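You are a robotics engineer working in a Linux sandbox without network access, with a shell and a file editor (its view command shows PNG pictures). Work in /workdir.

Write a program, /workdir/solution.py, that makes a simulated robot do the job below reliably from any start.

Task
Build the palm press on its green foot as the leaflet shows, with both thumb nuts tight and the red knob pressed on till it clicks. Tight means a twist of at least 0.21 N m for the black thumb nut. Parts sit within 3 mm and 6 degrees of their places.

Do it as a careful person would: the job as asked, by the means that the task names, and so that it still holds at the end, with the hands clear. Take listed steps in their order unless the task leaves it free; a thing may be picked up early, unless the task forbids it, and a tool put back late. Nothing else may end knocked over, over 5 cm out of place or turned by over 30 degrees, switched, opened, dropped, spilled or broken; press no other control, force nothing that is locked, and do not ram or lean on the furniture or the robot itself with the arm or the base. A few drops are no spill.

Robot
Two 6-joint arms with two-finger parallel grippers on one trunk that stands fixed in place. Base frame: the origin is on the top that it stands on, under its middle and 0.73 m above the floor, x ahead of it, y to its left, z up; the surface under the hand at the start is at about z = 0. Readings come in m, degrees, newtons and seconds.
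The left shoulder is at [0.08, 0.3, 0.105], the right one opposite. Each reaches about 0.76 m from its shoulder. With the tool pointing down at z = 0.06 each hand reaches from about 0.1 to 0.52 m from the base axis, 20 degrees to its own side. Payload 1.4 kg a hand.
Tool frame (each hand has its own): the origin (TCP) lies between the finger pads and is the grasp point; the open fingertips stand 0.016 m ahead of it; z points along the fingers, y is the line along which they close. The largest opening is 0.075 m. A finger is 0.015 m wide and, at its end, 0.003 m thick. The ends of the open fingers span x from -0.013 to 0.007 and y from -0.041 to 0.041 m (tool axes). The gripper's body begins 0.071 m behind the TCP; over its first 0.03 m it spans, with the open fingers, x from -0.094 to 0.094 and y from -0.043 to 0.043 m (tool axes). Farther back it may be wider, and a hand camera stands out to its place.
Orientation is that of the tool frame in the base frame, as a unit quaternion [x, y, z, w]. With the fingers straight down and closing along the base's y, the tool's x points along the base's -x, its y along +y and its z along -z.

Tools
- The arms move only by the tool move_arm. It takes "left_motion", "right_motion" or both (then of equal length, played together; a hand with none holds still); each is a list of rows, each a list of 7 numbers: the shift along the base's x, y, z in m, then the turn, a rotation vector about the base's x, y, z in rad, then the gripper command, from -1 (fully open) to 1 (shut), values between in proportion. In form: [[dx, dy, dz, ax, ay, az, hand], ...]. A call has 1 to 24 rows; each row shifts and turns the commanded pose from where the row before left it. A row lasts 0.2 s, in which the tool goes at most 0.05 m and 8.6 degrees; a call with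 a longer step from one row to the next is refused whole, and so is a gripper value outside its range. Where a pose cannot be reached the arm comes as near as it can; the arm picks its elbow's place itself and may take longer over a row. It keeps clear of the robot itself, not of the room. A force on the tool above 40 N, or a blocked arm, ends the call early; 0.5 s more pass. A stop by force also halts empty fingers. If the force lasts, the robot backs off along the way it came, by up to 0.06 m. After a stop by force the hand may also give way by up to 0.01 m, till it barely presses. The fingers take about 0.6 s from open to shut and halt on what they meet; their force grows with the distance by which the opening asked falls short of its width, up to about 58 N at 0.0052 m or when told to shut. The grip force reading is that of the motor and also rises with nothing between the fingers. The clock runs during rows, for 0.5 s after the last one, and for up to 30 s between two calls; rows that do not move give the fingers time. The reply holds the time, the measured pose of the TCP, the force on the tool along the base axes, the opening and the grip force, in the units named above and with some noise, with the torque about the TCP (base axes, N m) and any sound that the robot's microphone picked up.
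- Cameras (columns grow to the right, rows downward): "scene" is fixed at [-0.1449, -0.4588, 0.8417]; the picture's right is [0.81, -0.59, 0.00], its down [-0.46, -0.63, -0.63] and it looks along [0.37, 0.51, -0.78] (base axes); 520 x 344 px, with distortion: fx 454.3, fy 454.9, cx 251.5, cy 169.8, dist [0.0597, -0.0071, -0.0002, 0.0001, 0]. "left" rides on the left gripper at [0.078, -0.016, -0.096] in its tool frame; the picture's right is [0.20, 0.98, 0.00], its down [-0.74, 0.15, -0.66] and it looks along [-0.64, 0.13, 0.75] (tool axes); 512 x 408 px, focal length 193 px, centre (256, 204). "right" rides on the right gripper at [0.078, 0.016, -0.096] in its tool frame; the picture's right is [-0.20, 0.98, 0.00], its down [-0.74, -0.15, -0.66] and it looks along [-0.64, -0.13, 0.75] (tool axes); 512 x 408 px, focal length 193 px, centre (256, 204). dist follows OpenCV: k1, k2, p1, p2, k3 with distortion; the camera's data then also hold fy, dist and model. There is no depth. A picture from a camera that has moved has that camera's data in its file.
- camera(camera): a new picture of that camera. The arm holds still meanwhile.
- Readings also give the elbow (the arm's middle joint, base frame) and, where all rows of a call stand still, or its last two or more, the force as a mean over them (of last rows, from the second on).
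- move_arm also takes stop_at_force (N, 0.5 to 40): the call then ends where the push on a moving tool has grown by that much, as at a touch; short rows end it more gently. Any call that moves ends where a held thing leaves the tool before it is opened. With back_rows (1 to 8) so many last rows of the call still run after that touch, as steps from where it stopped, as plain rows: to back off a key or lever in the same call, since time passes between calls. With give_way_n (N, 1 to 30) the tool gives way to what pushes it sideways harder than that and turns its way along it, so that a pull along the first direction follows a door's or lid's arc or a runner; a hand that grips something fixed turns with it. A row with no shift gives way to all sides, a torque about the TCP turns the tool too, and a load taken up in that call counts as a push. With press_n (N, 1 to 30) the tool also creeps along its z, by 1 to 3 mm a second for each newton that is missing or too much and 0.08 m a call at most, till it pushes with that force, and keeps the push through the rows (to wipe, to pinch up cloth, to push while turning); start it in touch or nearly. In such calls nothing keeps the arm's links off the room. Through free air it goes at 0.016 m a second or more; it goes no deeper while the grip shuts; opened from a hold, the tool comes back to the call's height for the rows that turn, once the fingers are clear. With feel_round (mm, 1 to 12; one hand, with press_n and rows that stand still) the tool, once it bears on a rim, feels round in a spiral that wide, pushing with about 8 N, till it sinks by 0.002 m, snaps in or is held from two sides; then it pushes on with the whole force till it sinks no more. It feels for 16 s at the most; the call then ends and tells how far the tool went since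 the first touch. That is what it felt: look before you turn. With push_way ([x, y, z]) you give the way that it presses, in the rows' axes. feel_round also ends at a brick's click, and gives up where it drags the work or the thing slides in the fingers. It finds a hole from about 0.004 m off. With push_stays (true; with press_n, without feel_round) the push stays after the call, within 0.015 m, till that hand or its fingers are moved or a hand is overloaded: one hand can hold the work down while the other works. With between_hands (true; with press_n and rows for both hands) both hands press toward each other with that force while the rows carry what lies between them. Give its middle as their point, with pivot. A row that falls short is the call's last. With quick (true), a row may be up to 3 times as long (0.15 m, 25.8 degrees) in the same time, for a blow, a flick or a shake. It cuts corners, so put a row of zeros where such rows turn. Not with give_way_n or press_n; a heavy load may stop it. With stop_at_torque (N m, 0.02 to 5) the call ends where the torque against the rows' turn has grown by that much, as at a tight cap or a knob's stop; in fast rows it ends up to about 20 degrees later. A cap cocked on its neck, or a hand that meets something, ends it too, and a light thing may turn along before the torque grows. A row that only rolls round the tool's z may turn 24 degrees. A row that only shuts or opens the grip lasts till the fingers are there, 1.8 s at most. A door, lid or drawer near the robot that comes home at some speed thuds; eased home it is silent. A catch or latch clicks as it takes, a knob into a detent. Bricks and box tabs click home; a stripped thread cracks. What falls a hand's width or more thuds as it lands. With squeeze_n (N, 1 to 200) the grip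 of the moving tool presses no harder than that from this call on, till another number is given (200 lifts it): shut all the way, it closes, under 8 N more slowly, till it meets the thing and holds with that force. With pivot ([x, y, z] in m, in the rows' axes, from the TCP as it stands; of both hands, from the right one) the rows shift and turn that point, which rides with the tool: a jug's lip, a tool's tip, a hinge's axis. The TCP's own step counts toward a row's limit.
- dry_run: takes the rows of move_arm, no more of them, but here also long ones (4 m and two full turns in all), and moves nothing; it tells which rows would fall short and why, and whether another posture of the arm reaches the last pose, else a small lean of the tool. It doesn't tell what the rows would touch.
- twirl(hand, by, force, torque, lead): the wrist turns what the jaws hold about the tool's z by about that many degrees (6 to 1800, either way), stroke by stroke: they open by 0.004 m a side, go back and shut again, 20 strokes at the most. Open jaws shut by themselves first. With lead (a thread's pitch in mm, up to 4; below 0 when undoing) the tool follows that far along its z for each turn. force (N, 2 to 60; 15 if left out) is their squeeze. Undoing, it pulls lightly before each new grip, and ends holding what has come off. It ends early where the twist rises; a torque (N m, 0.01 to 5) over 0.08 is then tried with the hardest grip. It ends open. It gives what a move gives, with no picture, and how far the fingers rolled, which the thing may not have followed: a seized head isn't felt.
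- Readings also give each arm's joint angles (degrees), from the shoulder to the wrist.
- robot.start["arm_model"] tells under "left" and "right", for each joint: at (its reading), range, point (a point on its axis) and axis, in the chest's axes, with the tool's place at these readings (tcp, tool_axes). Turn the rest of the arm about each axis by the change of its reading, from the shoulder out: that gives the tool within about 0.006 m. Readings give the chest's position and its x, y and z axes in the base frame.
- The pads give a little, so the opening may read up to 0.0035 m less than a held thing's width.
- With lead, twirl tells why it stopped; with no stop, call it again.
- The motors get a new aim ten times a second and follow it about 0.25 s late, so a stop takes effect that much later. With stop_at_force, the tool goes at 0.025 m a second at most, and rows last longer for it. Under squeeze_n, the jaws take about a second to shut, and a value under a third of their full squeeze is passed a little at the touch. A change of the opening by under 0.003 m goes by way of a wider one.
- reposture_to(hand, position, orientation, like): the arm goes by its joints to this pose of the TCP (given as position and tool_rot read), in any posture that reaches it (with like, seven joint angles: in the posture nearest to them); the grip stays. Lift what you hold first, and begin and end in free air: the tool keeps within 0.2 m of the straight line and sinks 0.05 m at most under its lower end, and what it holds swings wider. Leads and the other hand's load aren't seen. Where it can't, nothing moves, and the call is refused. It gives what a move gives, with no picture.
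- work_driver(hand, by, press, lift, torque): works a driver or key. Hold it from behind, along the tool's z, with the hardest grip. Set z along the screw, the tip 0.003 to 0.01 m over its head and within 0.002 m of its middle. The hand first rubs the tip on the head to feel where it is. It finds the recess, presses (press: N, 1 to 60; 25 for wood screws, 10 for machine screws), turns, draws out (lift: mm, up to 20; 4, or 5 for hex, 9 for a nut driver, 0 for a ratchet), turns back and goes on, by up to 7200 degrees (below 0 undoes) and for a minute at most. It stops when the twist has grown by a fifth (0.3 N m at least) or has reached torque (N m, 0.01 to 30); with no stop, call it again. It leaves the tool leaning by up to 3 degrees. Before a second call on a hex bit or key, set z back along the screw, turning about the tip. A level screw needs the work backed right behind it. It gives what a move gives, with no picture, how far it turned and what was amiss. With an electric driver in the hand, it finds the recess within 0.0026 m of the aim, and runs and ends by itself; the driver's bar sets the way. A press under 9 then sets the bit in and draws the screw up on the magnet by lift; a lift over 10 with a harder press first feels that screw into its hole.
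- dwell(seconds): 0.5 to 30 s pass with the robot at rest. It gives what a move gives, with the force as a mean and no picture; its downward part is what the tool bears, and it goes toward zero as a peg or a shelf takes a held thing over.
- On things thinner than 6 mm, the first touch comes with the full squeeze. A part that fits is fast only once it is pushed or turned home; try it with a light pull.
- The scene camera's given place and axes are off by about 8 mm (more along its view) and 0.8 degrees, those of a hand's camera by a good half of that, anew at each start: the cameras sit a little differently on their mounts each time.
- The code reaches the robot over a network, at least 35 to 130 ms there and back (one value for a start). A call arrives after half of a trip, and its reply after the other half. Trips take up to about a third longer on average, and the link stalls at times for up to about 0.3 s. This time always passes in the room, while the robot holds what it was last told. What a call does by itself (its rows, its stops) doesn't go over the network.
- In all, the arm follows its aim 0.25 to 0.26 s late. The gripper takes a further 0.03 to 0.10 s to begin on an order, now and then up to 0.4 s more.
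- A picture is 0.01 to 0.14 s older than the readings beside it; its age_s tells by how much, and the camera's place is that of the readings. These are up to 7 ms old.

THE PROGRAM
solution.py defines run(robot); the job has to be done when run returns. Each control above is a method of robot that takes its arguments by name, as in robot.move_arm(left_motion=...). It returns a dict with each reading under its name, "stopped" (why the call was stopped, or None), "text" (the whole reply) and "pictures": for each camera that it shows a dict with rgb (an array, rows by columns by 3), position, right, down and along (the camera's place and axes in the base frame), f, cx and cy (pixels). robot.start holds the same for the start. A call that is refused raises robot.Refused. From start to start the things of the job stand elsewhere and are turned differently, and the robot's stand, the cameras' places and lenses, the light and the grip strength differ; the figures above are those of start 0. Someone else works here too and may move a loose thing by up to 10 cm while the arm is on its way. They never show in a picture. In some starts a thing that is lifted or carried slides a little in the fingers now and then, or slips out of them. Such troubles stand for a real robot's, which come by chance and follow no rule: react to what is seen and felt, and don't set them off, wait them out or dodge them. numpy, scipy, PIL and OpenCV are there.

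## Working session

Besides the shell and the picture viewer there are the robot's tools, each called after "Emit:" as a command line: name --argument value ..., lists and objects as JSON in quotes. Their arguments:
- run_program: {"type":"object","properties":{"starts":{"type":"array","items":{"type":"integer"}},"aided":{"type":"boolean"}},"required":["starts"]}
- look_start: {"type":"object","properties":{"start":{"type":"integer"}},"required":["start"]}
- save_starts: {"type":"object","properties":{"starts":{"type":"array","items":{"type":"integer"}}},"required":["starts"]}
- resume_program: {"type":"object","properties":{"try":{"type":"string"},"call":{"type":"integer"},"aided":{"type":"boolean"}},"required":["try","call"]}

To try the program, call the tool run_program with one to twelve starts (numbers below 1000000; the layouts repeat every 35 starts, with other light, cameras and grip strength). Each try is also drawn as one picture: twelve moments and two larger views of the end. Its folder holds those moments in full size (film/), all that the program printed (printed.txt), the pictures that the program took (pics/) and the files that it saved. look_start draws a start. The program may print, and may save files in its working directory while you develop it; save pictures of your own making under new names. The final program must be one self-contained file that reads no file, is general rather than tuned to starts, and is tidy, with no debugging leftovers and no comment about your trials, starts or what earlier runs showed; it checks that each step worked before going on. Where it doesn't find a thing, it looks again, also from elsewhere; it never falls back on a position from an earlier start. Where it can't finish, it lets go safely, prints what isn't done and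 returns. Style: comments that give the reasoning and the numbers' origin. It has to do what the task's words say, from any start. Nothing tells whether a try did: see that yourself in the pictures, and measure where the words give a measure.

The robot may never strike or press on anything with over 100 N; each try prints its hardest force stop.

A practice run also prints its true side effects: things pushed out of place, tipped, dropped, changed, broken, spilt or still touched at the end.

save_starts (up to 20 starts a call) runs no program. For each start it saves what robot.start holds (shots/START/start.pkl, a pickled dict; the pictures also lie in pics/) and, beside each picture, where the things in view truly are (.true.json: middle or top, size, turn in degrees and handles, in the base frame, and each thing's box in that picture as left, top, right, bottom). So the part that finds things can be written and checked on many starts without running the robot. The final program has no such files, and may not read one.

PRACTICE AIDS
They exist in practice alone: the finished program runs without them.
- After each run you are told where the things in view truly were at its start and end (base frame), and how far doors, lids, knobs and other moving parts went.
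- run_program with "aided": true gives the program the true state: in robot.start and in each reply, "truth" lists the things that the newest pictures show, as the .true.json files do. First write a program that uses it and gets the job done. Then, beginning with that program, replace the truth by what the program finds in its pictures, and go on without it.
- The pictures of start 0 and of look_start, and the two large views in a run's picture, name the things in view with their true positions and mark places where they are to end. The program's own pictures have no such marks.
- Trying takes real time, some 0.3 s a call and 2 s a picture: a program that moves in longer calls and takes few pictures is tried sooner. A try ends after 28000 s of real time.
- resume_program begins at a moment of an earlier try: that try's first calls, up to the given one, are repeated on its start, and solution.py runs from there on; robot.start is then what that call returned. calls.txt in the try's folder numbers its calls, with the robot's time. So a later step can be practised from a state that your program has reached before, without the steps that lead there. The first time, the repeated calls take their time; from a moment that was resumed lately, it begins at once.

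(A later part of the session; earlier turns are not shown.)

```bash
cd /workdir && cat src/a_geometry.py src/b_shapes.py src/c_arm.py
```

```text
"""Build the palm press: die, two sleeves, bridge, two thumb nuts, spring, ram, knob.

The fits are about half a millimetre wide, while the arms are soft, sticky and read
several degrees wrong. So each arm first calibrates itself by looking at the foot, the
parts are found in those same pictures, and every part is measured again by the hand's
camera before it is gripped and before it is put in.

Units are m, rad, N and s. A pose is a 4 x 4 matrix. "The room" is the base frame, pinned
to the foot where that was first seen.
"""
import collections
import functools
import itertools

import cv2
import numpy as np
from scipy.ndimage import median_filter, minimum_filter1d
from scipy.spatial.transform import Rotation

MM = 1e-3
DEG = np.pi / 180
UP = np.array([0.0, 0.0, 1.0])


class Failed(Exception):
    """A step did not work out; the text says what was seen or felt."""


# ---------------------------------------------------------------- geometry

def turn(vector):
    """The rotation matrix of a rotation vector."""
    return cv2.Rodrigues(np.array(vector, float))[0]


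def turn_of(matrix):
    """The rotation vector of a rotation matrix or a pose."""
    return Rotation.from_matrix(matrix[:3, :3]).as_rotvec()


def pose(place=(0, 0, 0), axes=None):
    result = np.eye(4)
    result[:3, 3] = place
    if axes is not None:
        result[:3, :3] = axes
    return result


def inverse(frame):
    return pose(-frame[:3, 3] @ frame[:3, :3], frame[:3, :3].T)


def carry(frame, points):
    """Points given in a frame, as seen from outside it."""
    return np.asarray(points) @ frame[:3, :3].T + frame[:3, 3]


def step(six):
    """The pose of a shift and a rotation vector."""
    return pose(six[:3], turn(six[3:]))


def step_between(first, second):
    """The six numbers for which first @ step(six) is second."""
    change = inverse(first) @ second
    return np.r_[change[:3, 3], turn_of(change)]


def raised(frame, height):
    return pose(height * UP) @ frame


def blend(first, second, share):
    return first @ step(share * step_between(first, second))


def norm(vector):
    return np.linalg.norm(vector, axis=-1)


def hand_axes(heading, tilt, lean=0.0):
    """Fingers down, swung forward by tilt toward the heading, and sideways by lean."""
    return (turn(heading * UP) @ turn([lean, 0, 0]) @ turn([0, -tilt, 0])
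            @ np.diag([-1.0, 1.0, -1.0]))


# ---------------------------------------------------------------- shapes

def line_points(start, end, count):
    """Points along a line, each with the line's direction."""
    start, end = np.array(start, float), np.array(end, float)
    shares = np.arange(1, count + 1)[:, None] / (count + 1)
    return np.c_[start + shares * (end - start),
                 np.tile((end - start) / norm(end - start), (count, 1))]


def circle_points(x, y, z, radius):
    """Points round a level circle, about 2.5 mm apart, each with its tangent."""
    angle = np.linspace(0, 2 * np.pi, max(12, int(radius / 0.4 / MM)), endpoint=False)
    cos, sin = np.cos(angle), np.sin(angle)
    return np.c_[x + radius * cos, y + radius * sin, z + 0 * cos, -sin, cos, 0 * cos]


def slab(starts, ways, low, high):
    """Where rays enter and leave the space between two values of one coordinate."""
    one, other = (low - starts) / ways, (high - starts) / ways
    return np.minimum(one, other), np.maximum(one, other)


def outside_distance(*beyond):
    """Signed distance from a solid, given how far points lie beyond each pair of faces."""
    beyond = np.stack(beyond, -1)
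    return norm(np.maximum(beyond, 0)) + np.minimum(beyond.max(-1), 0)


SKIN = 0.15 * MM  # solids shrink by this in sight tests, so as not to hide their own edges


class Round:
    """An upright cylinder, given in mm, with a bore that shows as a circle on its top."""

    def __init__(self, radius, low, high, bore=0, x=0, y=0):
        self.radius, self.low, self.high, self.bore, self.x, self.y = (
            MM * np.array([radius, low, high, bore, x, y]))

    def edges(self, eye):
        x, y, radius = self.x, self.y, self.radius
        found = [circle_points(x, y, z, radius) for z in (self.low, self.high)]
        if self.bore:
            found.append(circle_points(x, y, self.high, self.bore))
        facing = np.arctan2(eye[1] - y, eye[0] - x)
        aside = np.arccos(radius / max(np.hypot(eye[0] - x, eye[1] - y), radius))
        count = max(2, int((self.high - self.low) / (3.5 * MM)))
        for angle in (facing - aside, facing + aside):
            at = x + radius * np.cos(angle), y + radius * np.sin(angle)
            found.append(line_points((*at, self.low), (*at, self.high), count))
        return np.vstack(found)

    def hides(self, points, eye):
        ways = eye - points + 1e-12
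        enter, leave = slab(points[:, 2], ways[:, 2], self.low + SKIN, self.high - SKIN)
        off, ways = points[:, :2] - (self.x, self.y), ways[:, :2]
        a, b = (ways * ways).sum(1), (off * ways).sum(1)
        c = (off * off).sum(1) - (self.radius - SKIN) ** 2
        root = np.sqrt(np.maximum(b * b - a * c, 0))
        enter, leave = np.maximum(enter, (-b - root) / a), np.minimum(leave, (root - b) / a)
        return np.minimum(leave, 1) > np.maximum(enter, 0)

    def distance(self, points):
        x, y, z = points.T
        return outside_distance(np.hypot(x - self.x, y - self.y) - self.radius,
                                np.maximum(z - self.high, self.low - z))


class Block:
    """An upright box about the z axis, given in mm by its half sizes and two heights."""

    def __init__(self, half_x, half_y, low, high):
        self.half_x, self.half_y, self.low, self.high = MM * np.array([half_x, half_y, low, high])

    def edges(self, _eye):
        corners = np.array([(1, 1), (-1, 1), (-1, -1), (1, -1)]) * (self.half_x, self.half_y)
        found = []
        for one, other in zip(corners, np.roll(corners, 1, 0)):
            count = int(norm(one - other) / (4 * MM))
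            found += [line_points((*one, z), (*other, z), count) for z in (self.low, self.high)]
            found.append(line_points((*one, self.low), (*one, self.high), 3))
        return np.vstack(found)

    def hides(self, points, eye):
        enter, leave = slab(points, eye - points + 1e-12,
                            np.array([-self.half_x, -self.half_y, self.low]) + SKIN,
                            np.array([self.half_x, self.half_y, self.high]) - SKIN)
        return np.minimum(leave.min(1), 1) > np.maximum(enter.max(1), 0)

    def distance(self, points):
        x, y, z = points.T
        return outside_distance(abs(x) - self.half_x, abs(y) - self.half_y,
                                np.maximum(z - self.high, self.low - z))


# The kit's dimensions, measured photogrammetrically. Each origin is the middle of the
# underside. Foot and bridge are long along their x.
SHAPES = {
    "foot": [Block(84.9, 44.9, 0.6, 17.9), Round(13.2, 17.8, 17.9)]
    + [Round(3.7, 17.9, 108.3, x=x) for x in (-50, 50)]
    + [Round(3.9, 108.3, 122.4, x=x) for x in (-50, 50)]
    + [Round(5.1, 17.9, 22.1, x=x, y=y) for x in (-74.1, 74.1) for y in (-33, 33)],
    "die": [Round(12.6, 0.4, 20.2, bore=10.3)],
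    "sleeve": [Round(11, 0.4, 75, bore=4.5)],
    "bridge": [Block(67.9, 18, 0.4, 16), Round(8.8, 16, 24.2, bore=6.6)]
    + [Round(4.2, 15.9, 16, x=x) for x in (-50, 50)],
    "nut": [Round(14.7, 5.3, 14.8, bore=3.9), Round(8, 0.4, 5.3)],
    "spring": [Round(11.3, 0.4, 30, bore=9.5)],
    "ram": [Round(5.8, 0.4, 82.2), Round(14, 82.2, 89.6), Round(4.9, 89.6, 100.4)],
    "knob": [Round(11.2, 0.4, 16.3), Round(20.8, 16.3, 25.2)],
    "robot": [Round(55, 0, 75), Round(32, 75, 900)]  # the camera mast and the arms' turrets
    + [Round(45, 0, 150, x=60, y=y) for y in (-300, 300)],
}


class Thing:
    """A piece of the kit and where it is believed to be (None while that is unknown)."""

    def __init__(self, kind, frame=None):
        self.kind, self.frame, self.solids = kind, frame, SHAPES[kind]
        self.height = max(solid.high for solid in self.solids)
        self.reach = max(norm(solid.edges(UP)[:, :3]).max() for solid in self.solids)
        self.fitted = False

    @property
    def place(self):
        return self.frame[:3, 3]

    def edges(self, eye):
        """Points on the edges and outlines as seen from the eye, and their tangents."""
        eye = carry(inverse(self.frame), eye)
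        found = np.vstack([solid.edges(eye) for solid in self.solids])
        return carry(self.frame, found[:, :3]), found[:, 3:] @ self.frame[:3, :3].T

    def hides(self, points, eye):
        back = inverse(self.frame)
        points, eye = carry(back, points), carry(back, eye)
        return np.any([solid.hides(points, eye) for solid in self.solids], axis=0)

    def distance(self, points):
        points = carry(inverse(self.frame), points)
        return np.min([solid.distance(points) for solid in self.solids], axis=0)


# A finger is a blade. Its sections in mm, measured with the other hand's camera:
# tool z, least and greatest tool x, and thickness outward from the pad.
FINGER_SECTIONS = MM * np.array([(15.7, -6.3, 5.4, 3.0), (-12, -30, 6, 7.6), (-30, -46, 6, 15.2),
                                 (-44, -66, 6, 21), (-52, -92, 6, 24), (-71, -92, 6, 25)])
# Straight stretches of a finger's outline in its own camera: (x, from the pad, z) in mm.
FINGER_OUTLINE = [((5.39, 0, 15.63), (5.39, 3.04, 15.63), 1),
                  ((5.39, 3.04, 15.63), (5.94, 7.62, -12.02), 10),
                  ((5.94, 7.62, -12.02), (6.03, 23.74, -50.69), 16),
                  ((-6.28, 0, 15.62), (-45.47, 1.78, -30.0), 14)]


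def hand_pieces(opening):
    """Fingers, slide plate and motor as convex pieces, 2 x 2 x 2 corners in the tool frame."""
    pieces = []
    for side in (-1, 1):
        rings = [[[(x, side * (opening / 2 + y), z) for x in (least, most)] for y in (0, thick)]
                 for z, least, most, thick in FINGER_SECTIONS]
        pieces += [np.array(pair) for pair in zip(rings, rings[1:])]
    return pieces + [box_corners((-94, 6), (-43, 43), (-88, -71)),
                     box_corners((-73, -15), (-29, 29), (-195, -88))]


def box_corners(xs, ys, zs):
    return MM * np.array(list(itertools.product(xs, ys, zs)), float).reshape(2, 2, 2, 3)


@functools.lru_cache(maxsize=32)
def hand_surface(opening):
    """Points on the whole hand with its camera, closest together near the fingertips."""
    found = []
    for corners in hand_pieces(opening) + [box_corners((70, 102), (-38, 38), (-127, -90)),
                                           box_corners((-15, 70), (-22, 22), (-122, -105))]:
        spacing = 5 * MM + 0.15 * max(0, -corners[..., 2].max())
        for axis in range(3):
            first, second = np.moveaxis(corners, axis, 0)
            count = int(norm(second - first).max() / spacing) + 2
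            corners = np.linspace(first, second, count, axis=axis)
        outer = np.ones(corners.shape[:3], bool)
        outer[1:-1, 1:-1, 1:-1] = False
        found.append(corners[outer])
    return np.vstack(found)


# ---------------------------------------------------------------- the arms

# Link lengths as robot.start["arm_model"] gives them. Joints here: yaw, shoulder, elbow,
# wrist pitch, wrist swing and roll, signed alike for both arms. The limits keep 3 degrees
# from the stops.
UPPER_ARM, FOREARM, WRIST = 0.264, np.array([0.245, 0, 0.06]), 0.074
SHOULDER_AHEAD, WRIST_TO_TCP = 0.02, np.array([0.044, 0, 0.1662])
LOWEST = DEG * np.array([-145, -85, 5, -85, -85, -115])
HIGHEST = DEG * np.array([145, 115, 172, 85, 85, 115])
FINGERS_DOWN = hand_axes(0, 0)

# A joint is a spring (N m per rad) toward its aim and sticks till that is some tenths of a
# degree away. These values were fitted to the readings after small steps.
STIFFNESS = np.array([80, 80, 80, 10, 10, 10])
FRICTION = DEG * np.array([0.39, 0.45, 0.82, 0.68, 0.73, 0.6])
FRICTION_PER_LOAD = DEG * np.array([0, 0.09, 0, 0, 0, 0])

# What lies between the readings and the truth, as 5 rows of 6: joint zero errors, the
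# camera's error on its mount, the error of the arm's base, flex (rad per N m) and play.
# Typical values and spreads are from calibrating this type of arm on the foot.
USUAL_ERRORS = np.array([np.zeros(6), np.zeros(6), [0, 0, 0, 0, -1.2 * DEG, 0],
                         DEG * np.array([0, 0.045, 0.06, 0.27, 0.4, 0.15]),
                         DEG * np.array([0.18, 0.05, 0.03, 0.02, 0.05, 0.05])])
ERROR_SPREADS = np.array([DEG * np.array([3, 0.6, 0.6, 2, 2, 4]),
                          [6 * MM] * 3 + [0.4 * DEG] * 3,
                          [25 * MM, 25 * MM, 5 * MM, 0.3 * DEG, 0.5 * DEG, 0.3 * DEG],
                          DEG * np.array([0.001, 0.015, 0.03, 0.07, 0.1, 0.1]),
                          DEG * np.array([0.03, 0.02, 0.02, 0.02, 0.02, 0.02])])


def chain(base, joints):
    """The tool's pose, and a point on each joint's axis with that axis."""
    links = [([0, 0, 0], 2, 0), ([SHOULDER_AHEAD, 0, 0], 1, 0), (UPPER_ARM * UP, 1, np.pi / 2),
             (FOREARM, 1, np.pi / 2), (-WRIST * UP, 0, 0), ([0, 0, 0], 2, 0)]
    place, axes, points, ways = base, np.eye(3), [], []
    for (link, axis, straight), angle in zip(links, joints):
        place = place + axes @ link
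        points.append(place)
        ways.append(axes[:, axis])
        axes = axes @ turn(np.eye(3)[axis] * (angle - straight))
    axes = axes @ FINGERS_DOWN
    return pose(place + axes @ WRIST_TO_TCP, axes), np.array(points), np.array(ways)


def jacobian(base, joints):
    """Shift of the TCP and turn of the tool for each joint's turn."""
    tool, points, ways = chain(base, joints)
    return np.c_[np.cross(ways, tool[:3, 3] - points), ways].T


def unchain(base, tool):
    """The elbow-up joint angles for a pose; one too far away gets a straight elbow."""
    wrist = carry(tool, -WRIST_TO_TCP) - base
    yaw = np.arctan2(wrist[1], wrist[0])
    rest = turn(-yaw * UP) @ tool[:3, :3] @ FINGERS_DOWN
    pitch = np.arctan2(rest[0, 2], rest[2, 2])
    out = np.hypot(*wrist[:2]) - SHOULDER_AHEAD + WRIST * np.sin(pitch)
    up = wrist[2] + WRIST * np.cos(pitch)
    fore = norm(FOREARM)
    cos = (out ** 2 + up ** 2 - UPPER_ARM ** 2 - fore ** 2) / (2 * UPPER_ARM * fore)
    bend = np.arccos(np.clip(cos, -1, 1))
    shoulder = np.arctan2(out, up) - np.arctan2(fore * np.sin(bend),
                                                UPPER_ARM + fore * np.cos(bend))
    elbow = bend + np.arctan2(FOREARM[2], FOREARM[0])
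    return np.array([yaw, shoulder, elbow, pitch + np.pi - shoulder - elbow,
                     -np.arcsin(np.clip(rest[1, 2], -1, 1)), np.arctan2(rest[1, 0], rest[1, 1])])


def spare_angle(joints):
    """How far the joints are from their limits; the elbow is kept from going straight."""
    return min((joints - LOWEST).min(), (HIGHEST - joints).min(), joints[2] - 28 * DEG)


def weight_torques(base, joints):
    """The arm's own weight on each joint; the masses are rough, the fitted flex scales them."""
    tool, points, ways = chain(base, joints)
    masses = np.array([0, 1.5, 1.0, 0.47, 0.4, 0.7])
    middles = np.vstack([(points[:4] + points[1:5]) / 2,
                         points[4] + np.array([[0, 0, 0.02], [0.008, 0, 0.08]]) @ tool[:3, :3].T])
    moments = np.array([masses[i:] @ (middles[i:] - points[i]) for i in range(6)])
    return 9.81 * (ways[:, 1] * moments[:, 0] - ways[:, 0] * moments[:, 1])


class Arm:
    """One arm: its readings, its calibration and the aim that its motors were last given."""

    def __init__(self, robot, name):
        self.robot, self.name = robot, name
        self.side = 1 if name == "left" else -1
        self.base = np.array([0.06, 0.3 * self.side, 0.105])
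        self.errors = USUAL_ERRORS.copy()
        self.take_reading(robot.start)
        self.aim = self.target = self.joints  # what the motors are told, and what is meant
        self.trims = np.zeros((2, 6))  # learnt additions to the lead, for turning either way
        self.grip = -1.0
        self.held = self.in_hand = None  # the part in the fingers and its pose in the tool frame
        self.given_mount = inverse(chain(self.base, self.joints)[0]) @ camera_pose(
            robot.start["pictures"][name])

    def take_reading(self, reply):
        """Joint angles come in steps of 0.1 degree; the TCP's reading (0.1 mm) sharpens them."""
        self.reply = reply
        yaw, shoulder, _, elbow, pitch, swing, roll = reply[self.name + "_joint angles"]
        joints = DEG * np.array([-self.side * yaw, shoulder, elbow, pitch,
                                 self.side * (swing - 90), self.side * roll])
        miss = reply[self.name + "_position"] - chain(self.base, joints)[0][:3, 3]
        slopes = jacobian(self.base, joints)[:3]
        trust = (0.12 * MM / (0.04 * DEG)) ** 2
        self.joints = joints + slopes.T @ np.linalg.solve(slopes @ slopes.T + trust * np.eye(3),
                                                          miss)
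        self.opening = reply[self.name + "_gripper_width"]

    def mirrored(self, joints):
        return joints * (self.side, 1, 1, 1, self.side, self.side)

    def posture(self):
        """All that the true pose depends on: joints, their load, and the side of their play."""
        return (self.joints, weight_torques(self.base, self.joints),
                np.tanh((self.aim - self.joints) / (0.23 * DEG)))

    def stand(self, errors):
        return pose(self.base) @ step(errors[2]) @ pose(-self.base)

    def tool_at(self, posture, errors):
        joints, load, side = posture
        true_joints = joints + errors[0] + errors[3] * load - errors[4] * side
        return self.stand(errors) @ chain(self.base, true_joints)[0]

    def mount(self, errors):
        return self.given_mount @ step(errors[1])

    @property
    def tool(self):
        """Where the tool truly is in the room."""
        return self.tool_at(self.posture(), self.errors)

    def tool_for(self, joints):
        """Where the tool truly is at these joint readings."""
        return self.tool_at((joints, weight_torques(self.base, joints), 0), self.errors)

    @property
    def goal(self):
        """The pose that the tool is meant to have."""
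        return self.tool_for(self.target)

    def lead(self, joints, sides):
        """How far beyond the joints the aim has to lie to turn them these ways (1, 0 or -1)."""
        friction = FRICTION + FRICTION_PER_LOAD * abs(weight_torques(self.base, joints))
        return sides * friction + (self.trims * [1 + sides, 1 - sides]).mean(0)

    def joints_for(self, tool):
        """The joint readings at which the tool truly has this pose."""
        joints = unchain(self.base, inverse(self.stand(self.errors)) @ tool)
        return joints - self.errors[0] - self.errors[3] * weight_torques(self.base, joints)

    def send(self, aims, **options):
        """Give the motors one aim per row."""
        for first in range(0, len(aims), 24):
            batch = [np.clip(aim, LOWEST - 2 * DEG, HIGHEST + 2 * DEG)
                     for aim in aims[first:first + 24]]
            tools = [chain(self.base, aim)[0] for aim in [self.aim] + batch]
            rows = [np.r_[after[:3, 3] - before[:3, 3], turn_of(after @ inverse(before)),
                          self.grip].tolist() for before, after in zip(tools, tools[1:])]
            self.take_reading(self.robot.move_arm(**{self.name + "_motion": rows}, **options))
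            self.aim = batch[-1]
            if self.reply["stopped"]:
                note('STOPPED', self.reply["stopped"])  #DBG
                self.aim = self.target = self.joints
                raise Failed(f"the {self.name} arm stopped: {self.reply['stopped']}")

    def rows_through(self, corners, pace=1.0):
        """Aims from corner to corner in joint space, within a row's 50 mm and 8.6 degrees."""
        aims = [self.aim]
        for corner in corners:
            start, change = aims[-1], corner - aims[-1]
            speeds = np.array([jacobian(self.base, start + share * change) @ change
                               for share in np.linspace(0, 1, 5)])
            need = max(norm(speeds[:, :3]).max() / 0.046, norm(speeds[:, 3:]).max() / (8 * DEG))
            count = int(need / pace) + 1
            aims += [start + change * (i + 1) / count for i in range(count)]
        return aims[1:]

    def restate_aim(self, joints):
        """Rows are relative; this absolute move makes the motors' aim known."""
        tool = chain(self.base, joints)[0]
        self.take_reading(self.robot.reposture_to(
            hand=self.name, position=tool[:3, 3].tolist(),
            orientation=Rotation.from_matrix(tool[:3, :3]).as_quat().tolist(),
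            like=self.reply[self.name + "_joint angles"]))
        self.aim = self.target = joints

    def look(self):
        return View(self, self.robot.camera(camera=self.name)["pictures"][self.name])
```

```bash
cd /workdir && cat src/d_vision.py src/e_calibration.py
```

```text
# ---------------------------------------------------------------- pictures

def camera_pose(picture):
    axes = np.column_stack([picture["right"], picture["down"], picture["along"]])
    return pose(picture["position"], Rotation.from_matrix(axes).as_matrix())


def sample(image, pixels, smoothing=cv2.INTER_LINEAR):
    """An image's values at a 2-d array of pixel positions; zero outside it."""
    return cv2.remap(image, pixels.astype(np.float32), None, smoothing)


def ramp(values, zero_at, one_at):
    return np.clip((values - zero_at) / (one_at - zero_at), 0, 1)


class View:
    """A picture from a hand's camera, with the camera's pose in the room."""

    def __init__(self, arm, picture):
        self.arm, self.posture, self.opening = arm, arm.posture(), arm.opening
        self.rgb = np.asarray(picture["rgb"])
        self.focus = picture["f"]
        self.centre = np.array([picture["cx"], picture["cy"]]) - 0.5  # counts pixel middles
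        self.foot_fit = None
        self.follow_calibration()

    def follow_calibration(self):
        """Take the pose from the arm's calibration and blank out the hand itself."""
        mount = self.arm.mount(self.arm.errors)
        self.frame = self.arm.tool_at(self.posture, self.arm.errors) @ mount
        hand = self.outline_mask(hand_pieces(self.opening), mount)
        self.clear = 1 - cv2.dilate(hand, np.ones((7, 7), np.uint8))
        self.clear[:3] = self.clear[-3:] = self.clear[:, :3] = self.clear[:, -3:] = 0

    @property
    def eye(self):
        return self.frame[:3, 3]

    def project(self, points, camera=None):
        """Pixel positions; what lies behind the camera lands far outside the picture."""
        seen = carry(inverse(self.frame if camera is None else camera), points)
        depth = seen[..., 2:]
        pixels = self.centre + self.focus * seen[..., :2] / np.maximum(depth, 0.01)
        return np.where(depth > 0.01, pixels, -1e4)

    def shows(self, points):
        return sample(self.clear, self.project(points)[None], cv2.INTER_NEAREST)[0] > 0

    def outline_mask(self, pieces, camera=None):
        """The pixels covered by some convex pieces, each given by its points."""
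        mask = np.zeros(self.rgb.shape[:2], np.uint8)
        for points in pieces:
            pixels = self.project(points.reshape(-1, 3), camera)
            pixels = pixels[pixels[:, 0] > -1e4]
            if len(pixels):
                cv2.fillConvexPoly(mask, cv2.convexHull(np.rint(pixels).astype(np.int32)), 1)
        return mask

    def smooth(self, blur=0.6):
        return cv2.GaussianBlur(self.rgb.astype(np.float32), (0, 0), blur)

    def tones(self):
        """Brightness, redness and blueness against the bench top, as logarithms.

        Ratios to the bench cancel the camera's colour cast; the last two also ignore shadows.
        """
        red, green, blue = cv2.split(np.log((self.smooth(0.8) + 4) / (self.arm.bench_colour + 4)))
        return green, red - green, blue - green

    def colour(self, name):
        """How much each pixel has the named colour, from 0 to 1."""
        return COLOURS[name](*self.tones()).astype(np.float32)


# Each ramp runs from a tone that the bench or a shadow may have to one that the part has.
COLOURS = {
    "green": lambda light, red, blue: ramp(red, -0.2, -0.36),
    "brass": lambda light, red, blue: ramp(blue, -0.4, -0.8),
    "red": lambda light, red, blue: ramp(red, 0.45, 0.8),
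    "black": lambda light, red, blue: (ramp(light, -0.3, -0.6) * ramp(blue, -0.05, 0.05)
                                       * ramp(abs(red), 0.3, 0.15)),
    "steel": lambda light, red, blue: (ramp(light, -0.8, -0.5) * ramp(blue, 0.01, 0.06)
                                       * ramp(abs(red), 0.3, 0.15)),
    "ground": lambda light, red, blue: ramp(blue, 0.13, 0.07),
    "hole": lambda light, red, blue: ramp(light, -0.5, -1.3),
    "wood": lambda light, red, blue: ramp(red, 0.05, 0.12) * ramp(blue, -0.05, -0.12),
    "paper": lambda light, red, blue: ramp(light, -0.5, -0.2) * ramp(blue, 0.05, 0.11),
    "bench": lambda light, red, blue: ramp(np.hypot(red, blue), 0.13, 0.07),
}


def normals_of(view, camera, points, tangents):
    """Pixel positions of edge points and the unit normals of their edges in the picture."""
    pixels = view.project(points, camera)
    along = view.project(points + 0.1 * MM * tangents, camera) - pixels
    return pixels, along[:, ::-1] * (1, -1) / (norm(along)[:, None] + 1e-12)


def find_edges(image, pixels, normals, reach):
    """Offset along each normal to the clearest colour step within reach, and its size."""
    offsets = np.arange(-reach - 1, reach + 1.01, 0.5)
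    across = pixels[:, None] + offsets[:, None] * normals[:, None]
    along = normals[:, None, ::-1] * (1, -1)
    profile = np.atleast_3d(sum(sample(image, across + k * along, cv2.INTER_CUBIC)
                                for k in (-1, 0, 1)) / 3)
    steps = norm(profile[:, 2:] - profile[:, :-2])
    before, here, after, offsets = steps[:, :-2], steps[:, 1:-1], steps[:, 2:], offsets[2:-2]
    peaks = here * ((here >= before) & (here > after))
    best = np.argmax(peaks * np.exp(-(offsets / reach) ** 2), axis=1)
    at = np.arange(len(pixels)), best
    bend = np.minimum(before[at] - 2 * here[at] + after[at], -1e-6)
    return offsets[best] + np.clip(0.25 * (before[at] - after[at]) / bend, -0.5, 0.5), peaks[at]


def visible_edges(view, thing, others=()):
    """The thing's edge points and tangents that nothing hides in this view."""
    points, tangents = thing.edges(view.eye)
    seen = view.shows(points)
    for other in (thing, *others):
        if seen.any():
            seen[seen] = ~other.hides(points[seen], view.eye)
    return points[seen], tangents[seen]


def edge_equations(view, image, camera, points, tangents, reach):
    """Normal equations for the camera step that lays the points onto the picture's edges.

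    Also returns each point's weight: near 1 on a clear edge that is already met, else near 0.
    """
    if len(points) == 0:
        return np.zeros((6, 6)), np.zeros(6), np.zeros(0)
    pixels, normals = normals_of(view, camera, points, tangents)
    offsets, sizes = find_edges(image, pixels, normals, reach)
    # Grain makes steps of up to about 3 grey levels.
    support = sizes ** 2 / (sizes ** 2 + 6 ** 2) / (1 + (offsets / (0.3 * reach)) ** 2) ** 2
    # Edges under 2.5 pixels apart blur into one another.
    apart = pixels[:, None] - pixels
    ahead = abs(np.einsum("ijk,ik->ij", apart, normals))
    beside = abs(np.einsum("ijk,ik->ij", apart, normals[:, ::-1] * (1, -1)))
    crowded = ((ahead > 0.6) & (ahead < 2.5) & (beside < 1.5)).any(1)
    # Neighbouring points err together, so each counts as good to 0.3 of the reach only.
    weights = support * np.where(crowded, 0.1, 1) / (0.3 * reach) ** 2
    seen = carry(inverse(camera), points)
    slopes = np.c_[normals, -(normals * seen[:, :2]).sum(1) / seen[:, 2]]
    slopes *= view.focus / seen[:, 2:]
    slopes = np.c_[-slopes, np.cross(slopes, seen)]
    return slopes.T @ (slopes * weights[:, None]), slopes.T @ (weights * offsets), support


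def fit_camera(view, image, edges, start, spreads, reaches):
    """Move a camera from its start pose, held there by the spreads, till the edges match.

    Returns the pose, the information that the picture alone gives, and the points' weights.
    """
    camera, hold = start, np.diag(1 / np.square(spreads))
    for reach in reaches:
        information, pull, support = edge_equations(view, image, camera, *edges, reach)
        camera = camera @ step(np.linalg.solve(information + hold,
                                               pull + hold @ step_between(camera, start)))
    return camera, information, support


def fit_thing(thing, views, spreads, reaches, others=()):
    """Move a thing, held at its pose by the spreads, till its edges match in the views.

    Returns the moved thing and the share of its visible edges that are met.
    """
    moved, hold = Thing(thing.kind, thing.frame), np.diag(1 / np.square(spreads))
    images = [view.smooth() for view in views]
    for reach in reaches:
        total, pulls, met = hold.copy(), hold @ step_between(moved.frame, thing.frame), [[]]
        for view, image in zip(views, images):
            information, pull, support = edge_equations(
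                view, image, view.frame, *visible_edges(view, moved, others), reach)
            # A step of the thing acts like the opposite step of the camera.
            seen = inverse(view.frame) @ moved.frame
            axes = seen[:3, :3]
            like = -np.block([[axes, np.cross(seen[:3, 3], axes.T).T], [0 * axes, axes]])
            total, pulls = total + like.T @ information @ like, pulls + like.T @ pull
            met.append(support)
        moved.frame = moved.frame @ step(np.linalg.solve(total, pulls))
    met = np.concatenate(met)
    return moved, met.sum() / max(len(met), 15)


def best_shift(evidence, mask, reach):
    """The shift in pixels that lays a mask over the most evidence, which is signed."""
    padded = np.pad(evidence.astype(np.float32), reach)
    scores = cv2.matchTemplate(padded, mask.astype(np.float32), cv2.TM_CCORR)
    return np.array(cv2.minMaxLoc(scores)[3]) - reach


class Plan:
    """A top-down grid over the bench; rows run along x, columns along y."""

    def __init__(self, least, most, cell):
        self.least, self.cell = np.array(least), cell
        self.places = np.stack(np.meshgrid(*(np.arange(a, b, cell) for a, b in zip(least, most)),
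                                           indexing="ij"), -1)

    def pixels(self, view, height):
        return view.project(np.dstack([self.places, np.full(self.places.shape[:2], height)]))

    def offsets(self, reach):
        """The x and y of the cells of a square kernel."""
        count = int(np.ceil(reach / self.cell))
        return self.cell * np.mgrid[-count:count + 1, -count:count + 1]


def mean_under(image, kernel):
    kernel = kernel.astype(np.float32)
    return cv2.filter2D(image.astype(np.float32), -1, kernel / kernel.sum(),
                        borderType=cv2.BORDER_CONSTANT)


# ---------------------------------------------------------------- calibration

def measure_bench_colour(arm, views):
    """Most of what lies just before the robot is bare bench, so the median is its colour."""
    plan, colours = Plan((0.1, -0.4), (0.4, 0.4), 5 * MM), []
    for view in views:
        pixels = plan.pixels(view, 0)
        colours.append(sample(view.rgb, pixels)[sample(view.clear, pixels) > 0])
    arm.bench_colour = np.median(np.vstack(colours), axis=0).astype(np.float32)


def fit_fingers(arm, views):
    """Find the camera on its mount from the outline of the open fingers.

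    The fingers are dark and keep still while the background changes, so a bright
    percentile over the views shows them against a plain ground.
    """
    view = views[0]
    image = np.percentile([each.rgb for each in views], 75, axis=0).astype(np.float32)
    image = cv2.GaussianBlur(image, (0, 0), 0.6)
    grey = image.mean(2).astype(np.uint8)
    dark = grey < cv2.threshold(grey, 0, 1, cv2.THRESH_OTSU)[0]
    edges = np.vstack([line_points(*(MM * np.array([start, end]) + (0, view.opening / 2, 0))
                                   * (1, side, 1), count)
                       for start, end, count in FINGER_OUTLINE for side in (-1, 1)])
    fits = []
    for nearer in (-8 * MM, 0, 8 * MM):
        start = arm.given_mount @ pose(nearer * UP)
        mask = view.outline_mask(hand_pieces(view.opening), start)
        shift = best_shift(dark - 0.5, mask, 45)
        # The middle of a finger is about 0.1 m from the lens.
        start = start @ pose([*(-shift * 0.1 / view.focus), 0])
        fits.append(fit_camera(view, image, (edges[:, :3], edges[:, 3:]), start, ERROR_SPREADS[1],
                               (16, 12, 9, 6, 4, 3, 2, 2)))
    mount, information, support = max(fits, key=lambda fit: fit[2].mean())
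    note('fingers', arm.name, support.mean(), step_between(arm.given_mount, mount) / ([MM] * 3 + [DEG] * 3))  #DBG
    arm.finger_fit = mount, information
    arm.errors[1] = step_between(arm.given_mount, mount)


def spot_foot(views):
    """The foot, to within the uncalibrated arms' 3 cm: the one green plate of its size."""
    plan, best, found = Plan((0.0, -0.65), (0.55, 0.65), 4 * MM), 0.55, None
    plate, (x, y) = SHAPES["foot"][0], plan.offsets(0.125)
    for view in views:
        green = sample(view.colour("green") * view.clear, plan.pixels(view, plate.high))
        for heading in DEG * np.arange(0, 180, 10):
            cos, sin = np.cos(heading), np.sin(heading)
            beyond = np.maximum(abs(x * cos + y * sin) - plate.half_x,
                                abs(y * cos - x * sin) - plate.half_y)
            scores = (mean_under(green, beyond < 0)
                      - mean_under(green, (beyond > 10 * MM) & (beyond < 25 * MM)))
            scores[plan.places[..., 0] > 0.42] = 0  # farther out stands the leaflet's drawing
            if scores.max() > best:
                best, place = scores.max(), plan.places.reshape(-1, 2)[scores.argmax()]
                found = Thing("foot", pose([*place, 0], turn(heading * UP)))
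    note('foot', best, found and found.frame[:2])  #DBG
    return found


def match_foot_roughly(view, foot):
    """Measure a camera's pose that may be 40 pixels off, by the foot's green outline."""
    green = view.colour("green")
    plate = Thing("foot", foot.frame)
    plate.solids = plate.solids[:1]
    outline = [plate.edges(view.eye)[0]]
    view.foot_fit = None
    if view.shows(outline[0]).mean() < 0.4:
        return
    shift = best_shift((green - 0.5) * view.clear, view.outline_mask(outline), 50)
    middle = view.project(foot.place) - view.centre
    expected, seen = np.r_[middle, view.focus], np.r_[middle + shift, view.focus]
    view.frame = view.frame @ pose(axes=turn(np.cross(seen / norm(seen),
                                                      expected / norm(expected))))
    points, tangents = visible_edges(view, plate)
    inside = cv2.erode(view.outline_mask(outline), np.ones((5, 5), np.uint8))
    if len(points):
        rim = sample(inside, view.project(points)[None], cv2.INTER_NEAREST)[0] == 0
        camera, information, support = fit_camera(
            view, 100 * green, (points[rim], tangents[rim]), view.frame,
            [15 * MM] * 3 + [5 * DEG] * 3, (16, 12, 9, 6, 6))
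        if support.sum() > 30:  # shadows shift the whole outline, so it counts for a tenth
            view.foot_fit = camera, information / 10


def match_foot(view, foot, others=()):
    """Measure the camera's pose against the foot's edges; keep it if enough of them match."""
    camera, information, support = fit_camera(
        view, view.smooth(), visible_edges(view, foot, others), view.frame,
        [5 * MM] * 3 + [2 * DEG] * 3, (4, 3, 3, 2, 2, 2))
    good = support.sum() > max(40, 0.3 * len(support))
    view.foot_fit = (camera, information) if good else None


def whitener(information, floor):
    """Turns a pose's error into standard deviations, allowing for a floor of other errors."""
    spread = np.linalg.inv(information + np.eye(6)) + np.diag(np.square(floor))
    return np.linalg.cholesky(np.linalg.inv(spread)).T


def fit_errors(arm, views):
    """Fit the arm's errors to its views of the foot and of its own fingers.

    Returns how many views agree with the result.
    """
    views = [view for view in views if view.foot_fit]
    # The error model leaves about 0.3 mm and 0.08 degrees unexplained.
    scales = [whitener(view.foot_fit[1], [0.3 * MM] * 3 + [0.08 * DEG] * 3) for view in views]
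    finger_scale = whitener(arm.finger_fit[1], [0.2 * MM] * 3 + [0.1 * DEG] * 3)

    def misses(scores):
        errors = USUAL_ERRORS + ERROR_SPREADS * scores.reshape(5, 6)
        mount = arm.mount(errors)
        return np.array([finger_scale @ step_between(arm.finger_fit[0], mount)] + [
            scale @ step_between(view.foot_fit[0], arm.tool_at(view.posture, errors) @ mount)
            for view, scale in zip(views, scales)])

    scores = ((arm.errors - USUAL_ERRORS) / ERROR_SPREADS).ravel()
    for _ in range(3):
        miss = misses(scores)
        slopes = np.array([(misses(scores + 0.01 * unit) - miss).ravel() / 0.01
                           for unit in np.eye(30)]).T
        weights = np.ones(len(miss))
        for _ in range(8):  # reweighting drops a view that has locked onto the wrong edges
            weighted = slopes.T * np.repeat(weights, 6)
            change = -np.linalg.solve(weighted @ slopes + np.eye(30),
                                      weighted @ miss.ravel() + scores)
            left = np.square(miss + (slopes @ change).reshape(-1, 6)).sum(1)
            weights = 1 / (1 + (left / max(15, 2 * np.median(left))) ** 2)
        scores = scores + change
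    arm.errors = USUAL_ERRORS + ERROR_SPREADS * scores.reshape(5, 6)
    note('errors', arm.name, left.round(0), 'prior', (scores ** 2).sum())  #DBG
    return int((left[1:] < 25).sum())


def centre_room(arms, foot):
    """Shift and turn the room's frame so that the two bases lie where they should, on average."""
    left, right = (carry(arm.stand(arm.errors), arm.base) for arm in arms)
    axes = turn(np.arctan2(*(left - right)[:2]) * UP)
    change = pose((arms[0].base + arms[1].base - axes @ (left + right)) * (0.5, 0.5, 0), axes)
    foot.frame = change @ foot.frame
    for arm in arms:
        base = pose(arm.base)
        arm.errors[2] = step_between(base, change @ arm.stand(arm.errors) @ base)


def calibrate(arms, views, foot):
    """Calibrate both arms; returns for each how many of its views bear the result out."""
    own = {arm: [view for view in views if view.arm is arm] for arm in arms}
    for arm in arms:
        fit_fingers(arm, own[arm])
    for match in [match_foot_roughly] * 2 + [match_foot] * 3:
        centre_room(arms, foot)
        for view in views:
            view.follow_calibration()
            match(view, foot)
        agreeing = [fit_errors(arm, own[arm]) for arm in arms]
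    for view in views:
        view.follow_calibration()
    return agreeing


def viewpoints(arm, target, count, avoid=(), lowest=0.175):
    """Joint angles, as unlike as can be, from which the camera has the target in full view.

    The hand stays above everything on the bench and short of the leaflets.
    """
    bearing = np.arctan2(*(target - arm.base)[1::-1])
    options = []
    for roll, tilt, lean, height, column in itertools.product(
            DEG * np.arange(-90, 91, 30), DEG * np.array([5, 15, 25, 40]),
            DEG * np.array([-20, 0, 20]), (lowest, lowest + 0.05), (-0.45, 0, 0.45)):
        axes = hand_axes(bearing, tilt, lean) @ turn(roll * UP)
        camera = pose(height * UP, axes) @ arm.given_mount
        # The fingers fill the picture from just above its middle down; aim above them.
        ray = camera[:3, :3] @ [column, -0.6, 1]
        if ray[2] > -0.6 * norm(ray):
            continue
        spot = camera[:3, 3] + ray * (target[2] - camera[2, 3]) / ray[2]
        tool = pose(target - spot + height * UP, axes)
        joints = arm.joints_for(tool)
        front = carry(tool, np.vstack(hand_pieces(0.075)).reshape(-1, 3))[:, 0].max()
        if (spare_angle(joints) > 0 and front < max(target[0] + 0.06, 0.44) and tool[0, 3] > 0.14
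                and arm.side * tool[1, 3] > -0.14):
            options.append(joints)
    chosen = list(avoid) or options[:1]
    while options and len(chosen) < len(avoid) + count:
        # Roll spans three times the range of the other joints, so it is scaled down.
        gaps = norm((np.array(options)[:, None] - chosen) * (1, 1, 1, 1, 1, 0.4)).min(1)
        chosen.append(options.pop(int(gaps.argmax())))
    return sorted(chosen[len(avoid):], key=lambda joints: joints[5])
```

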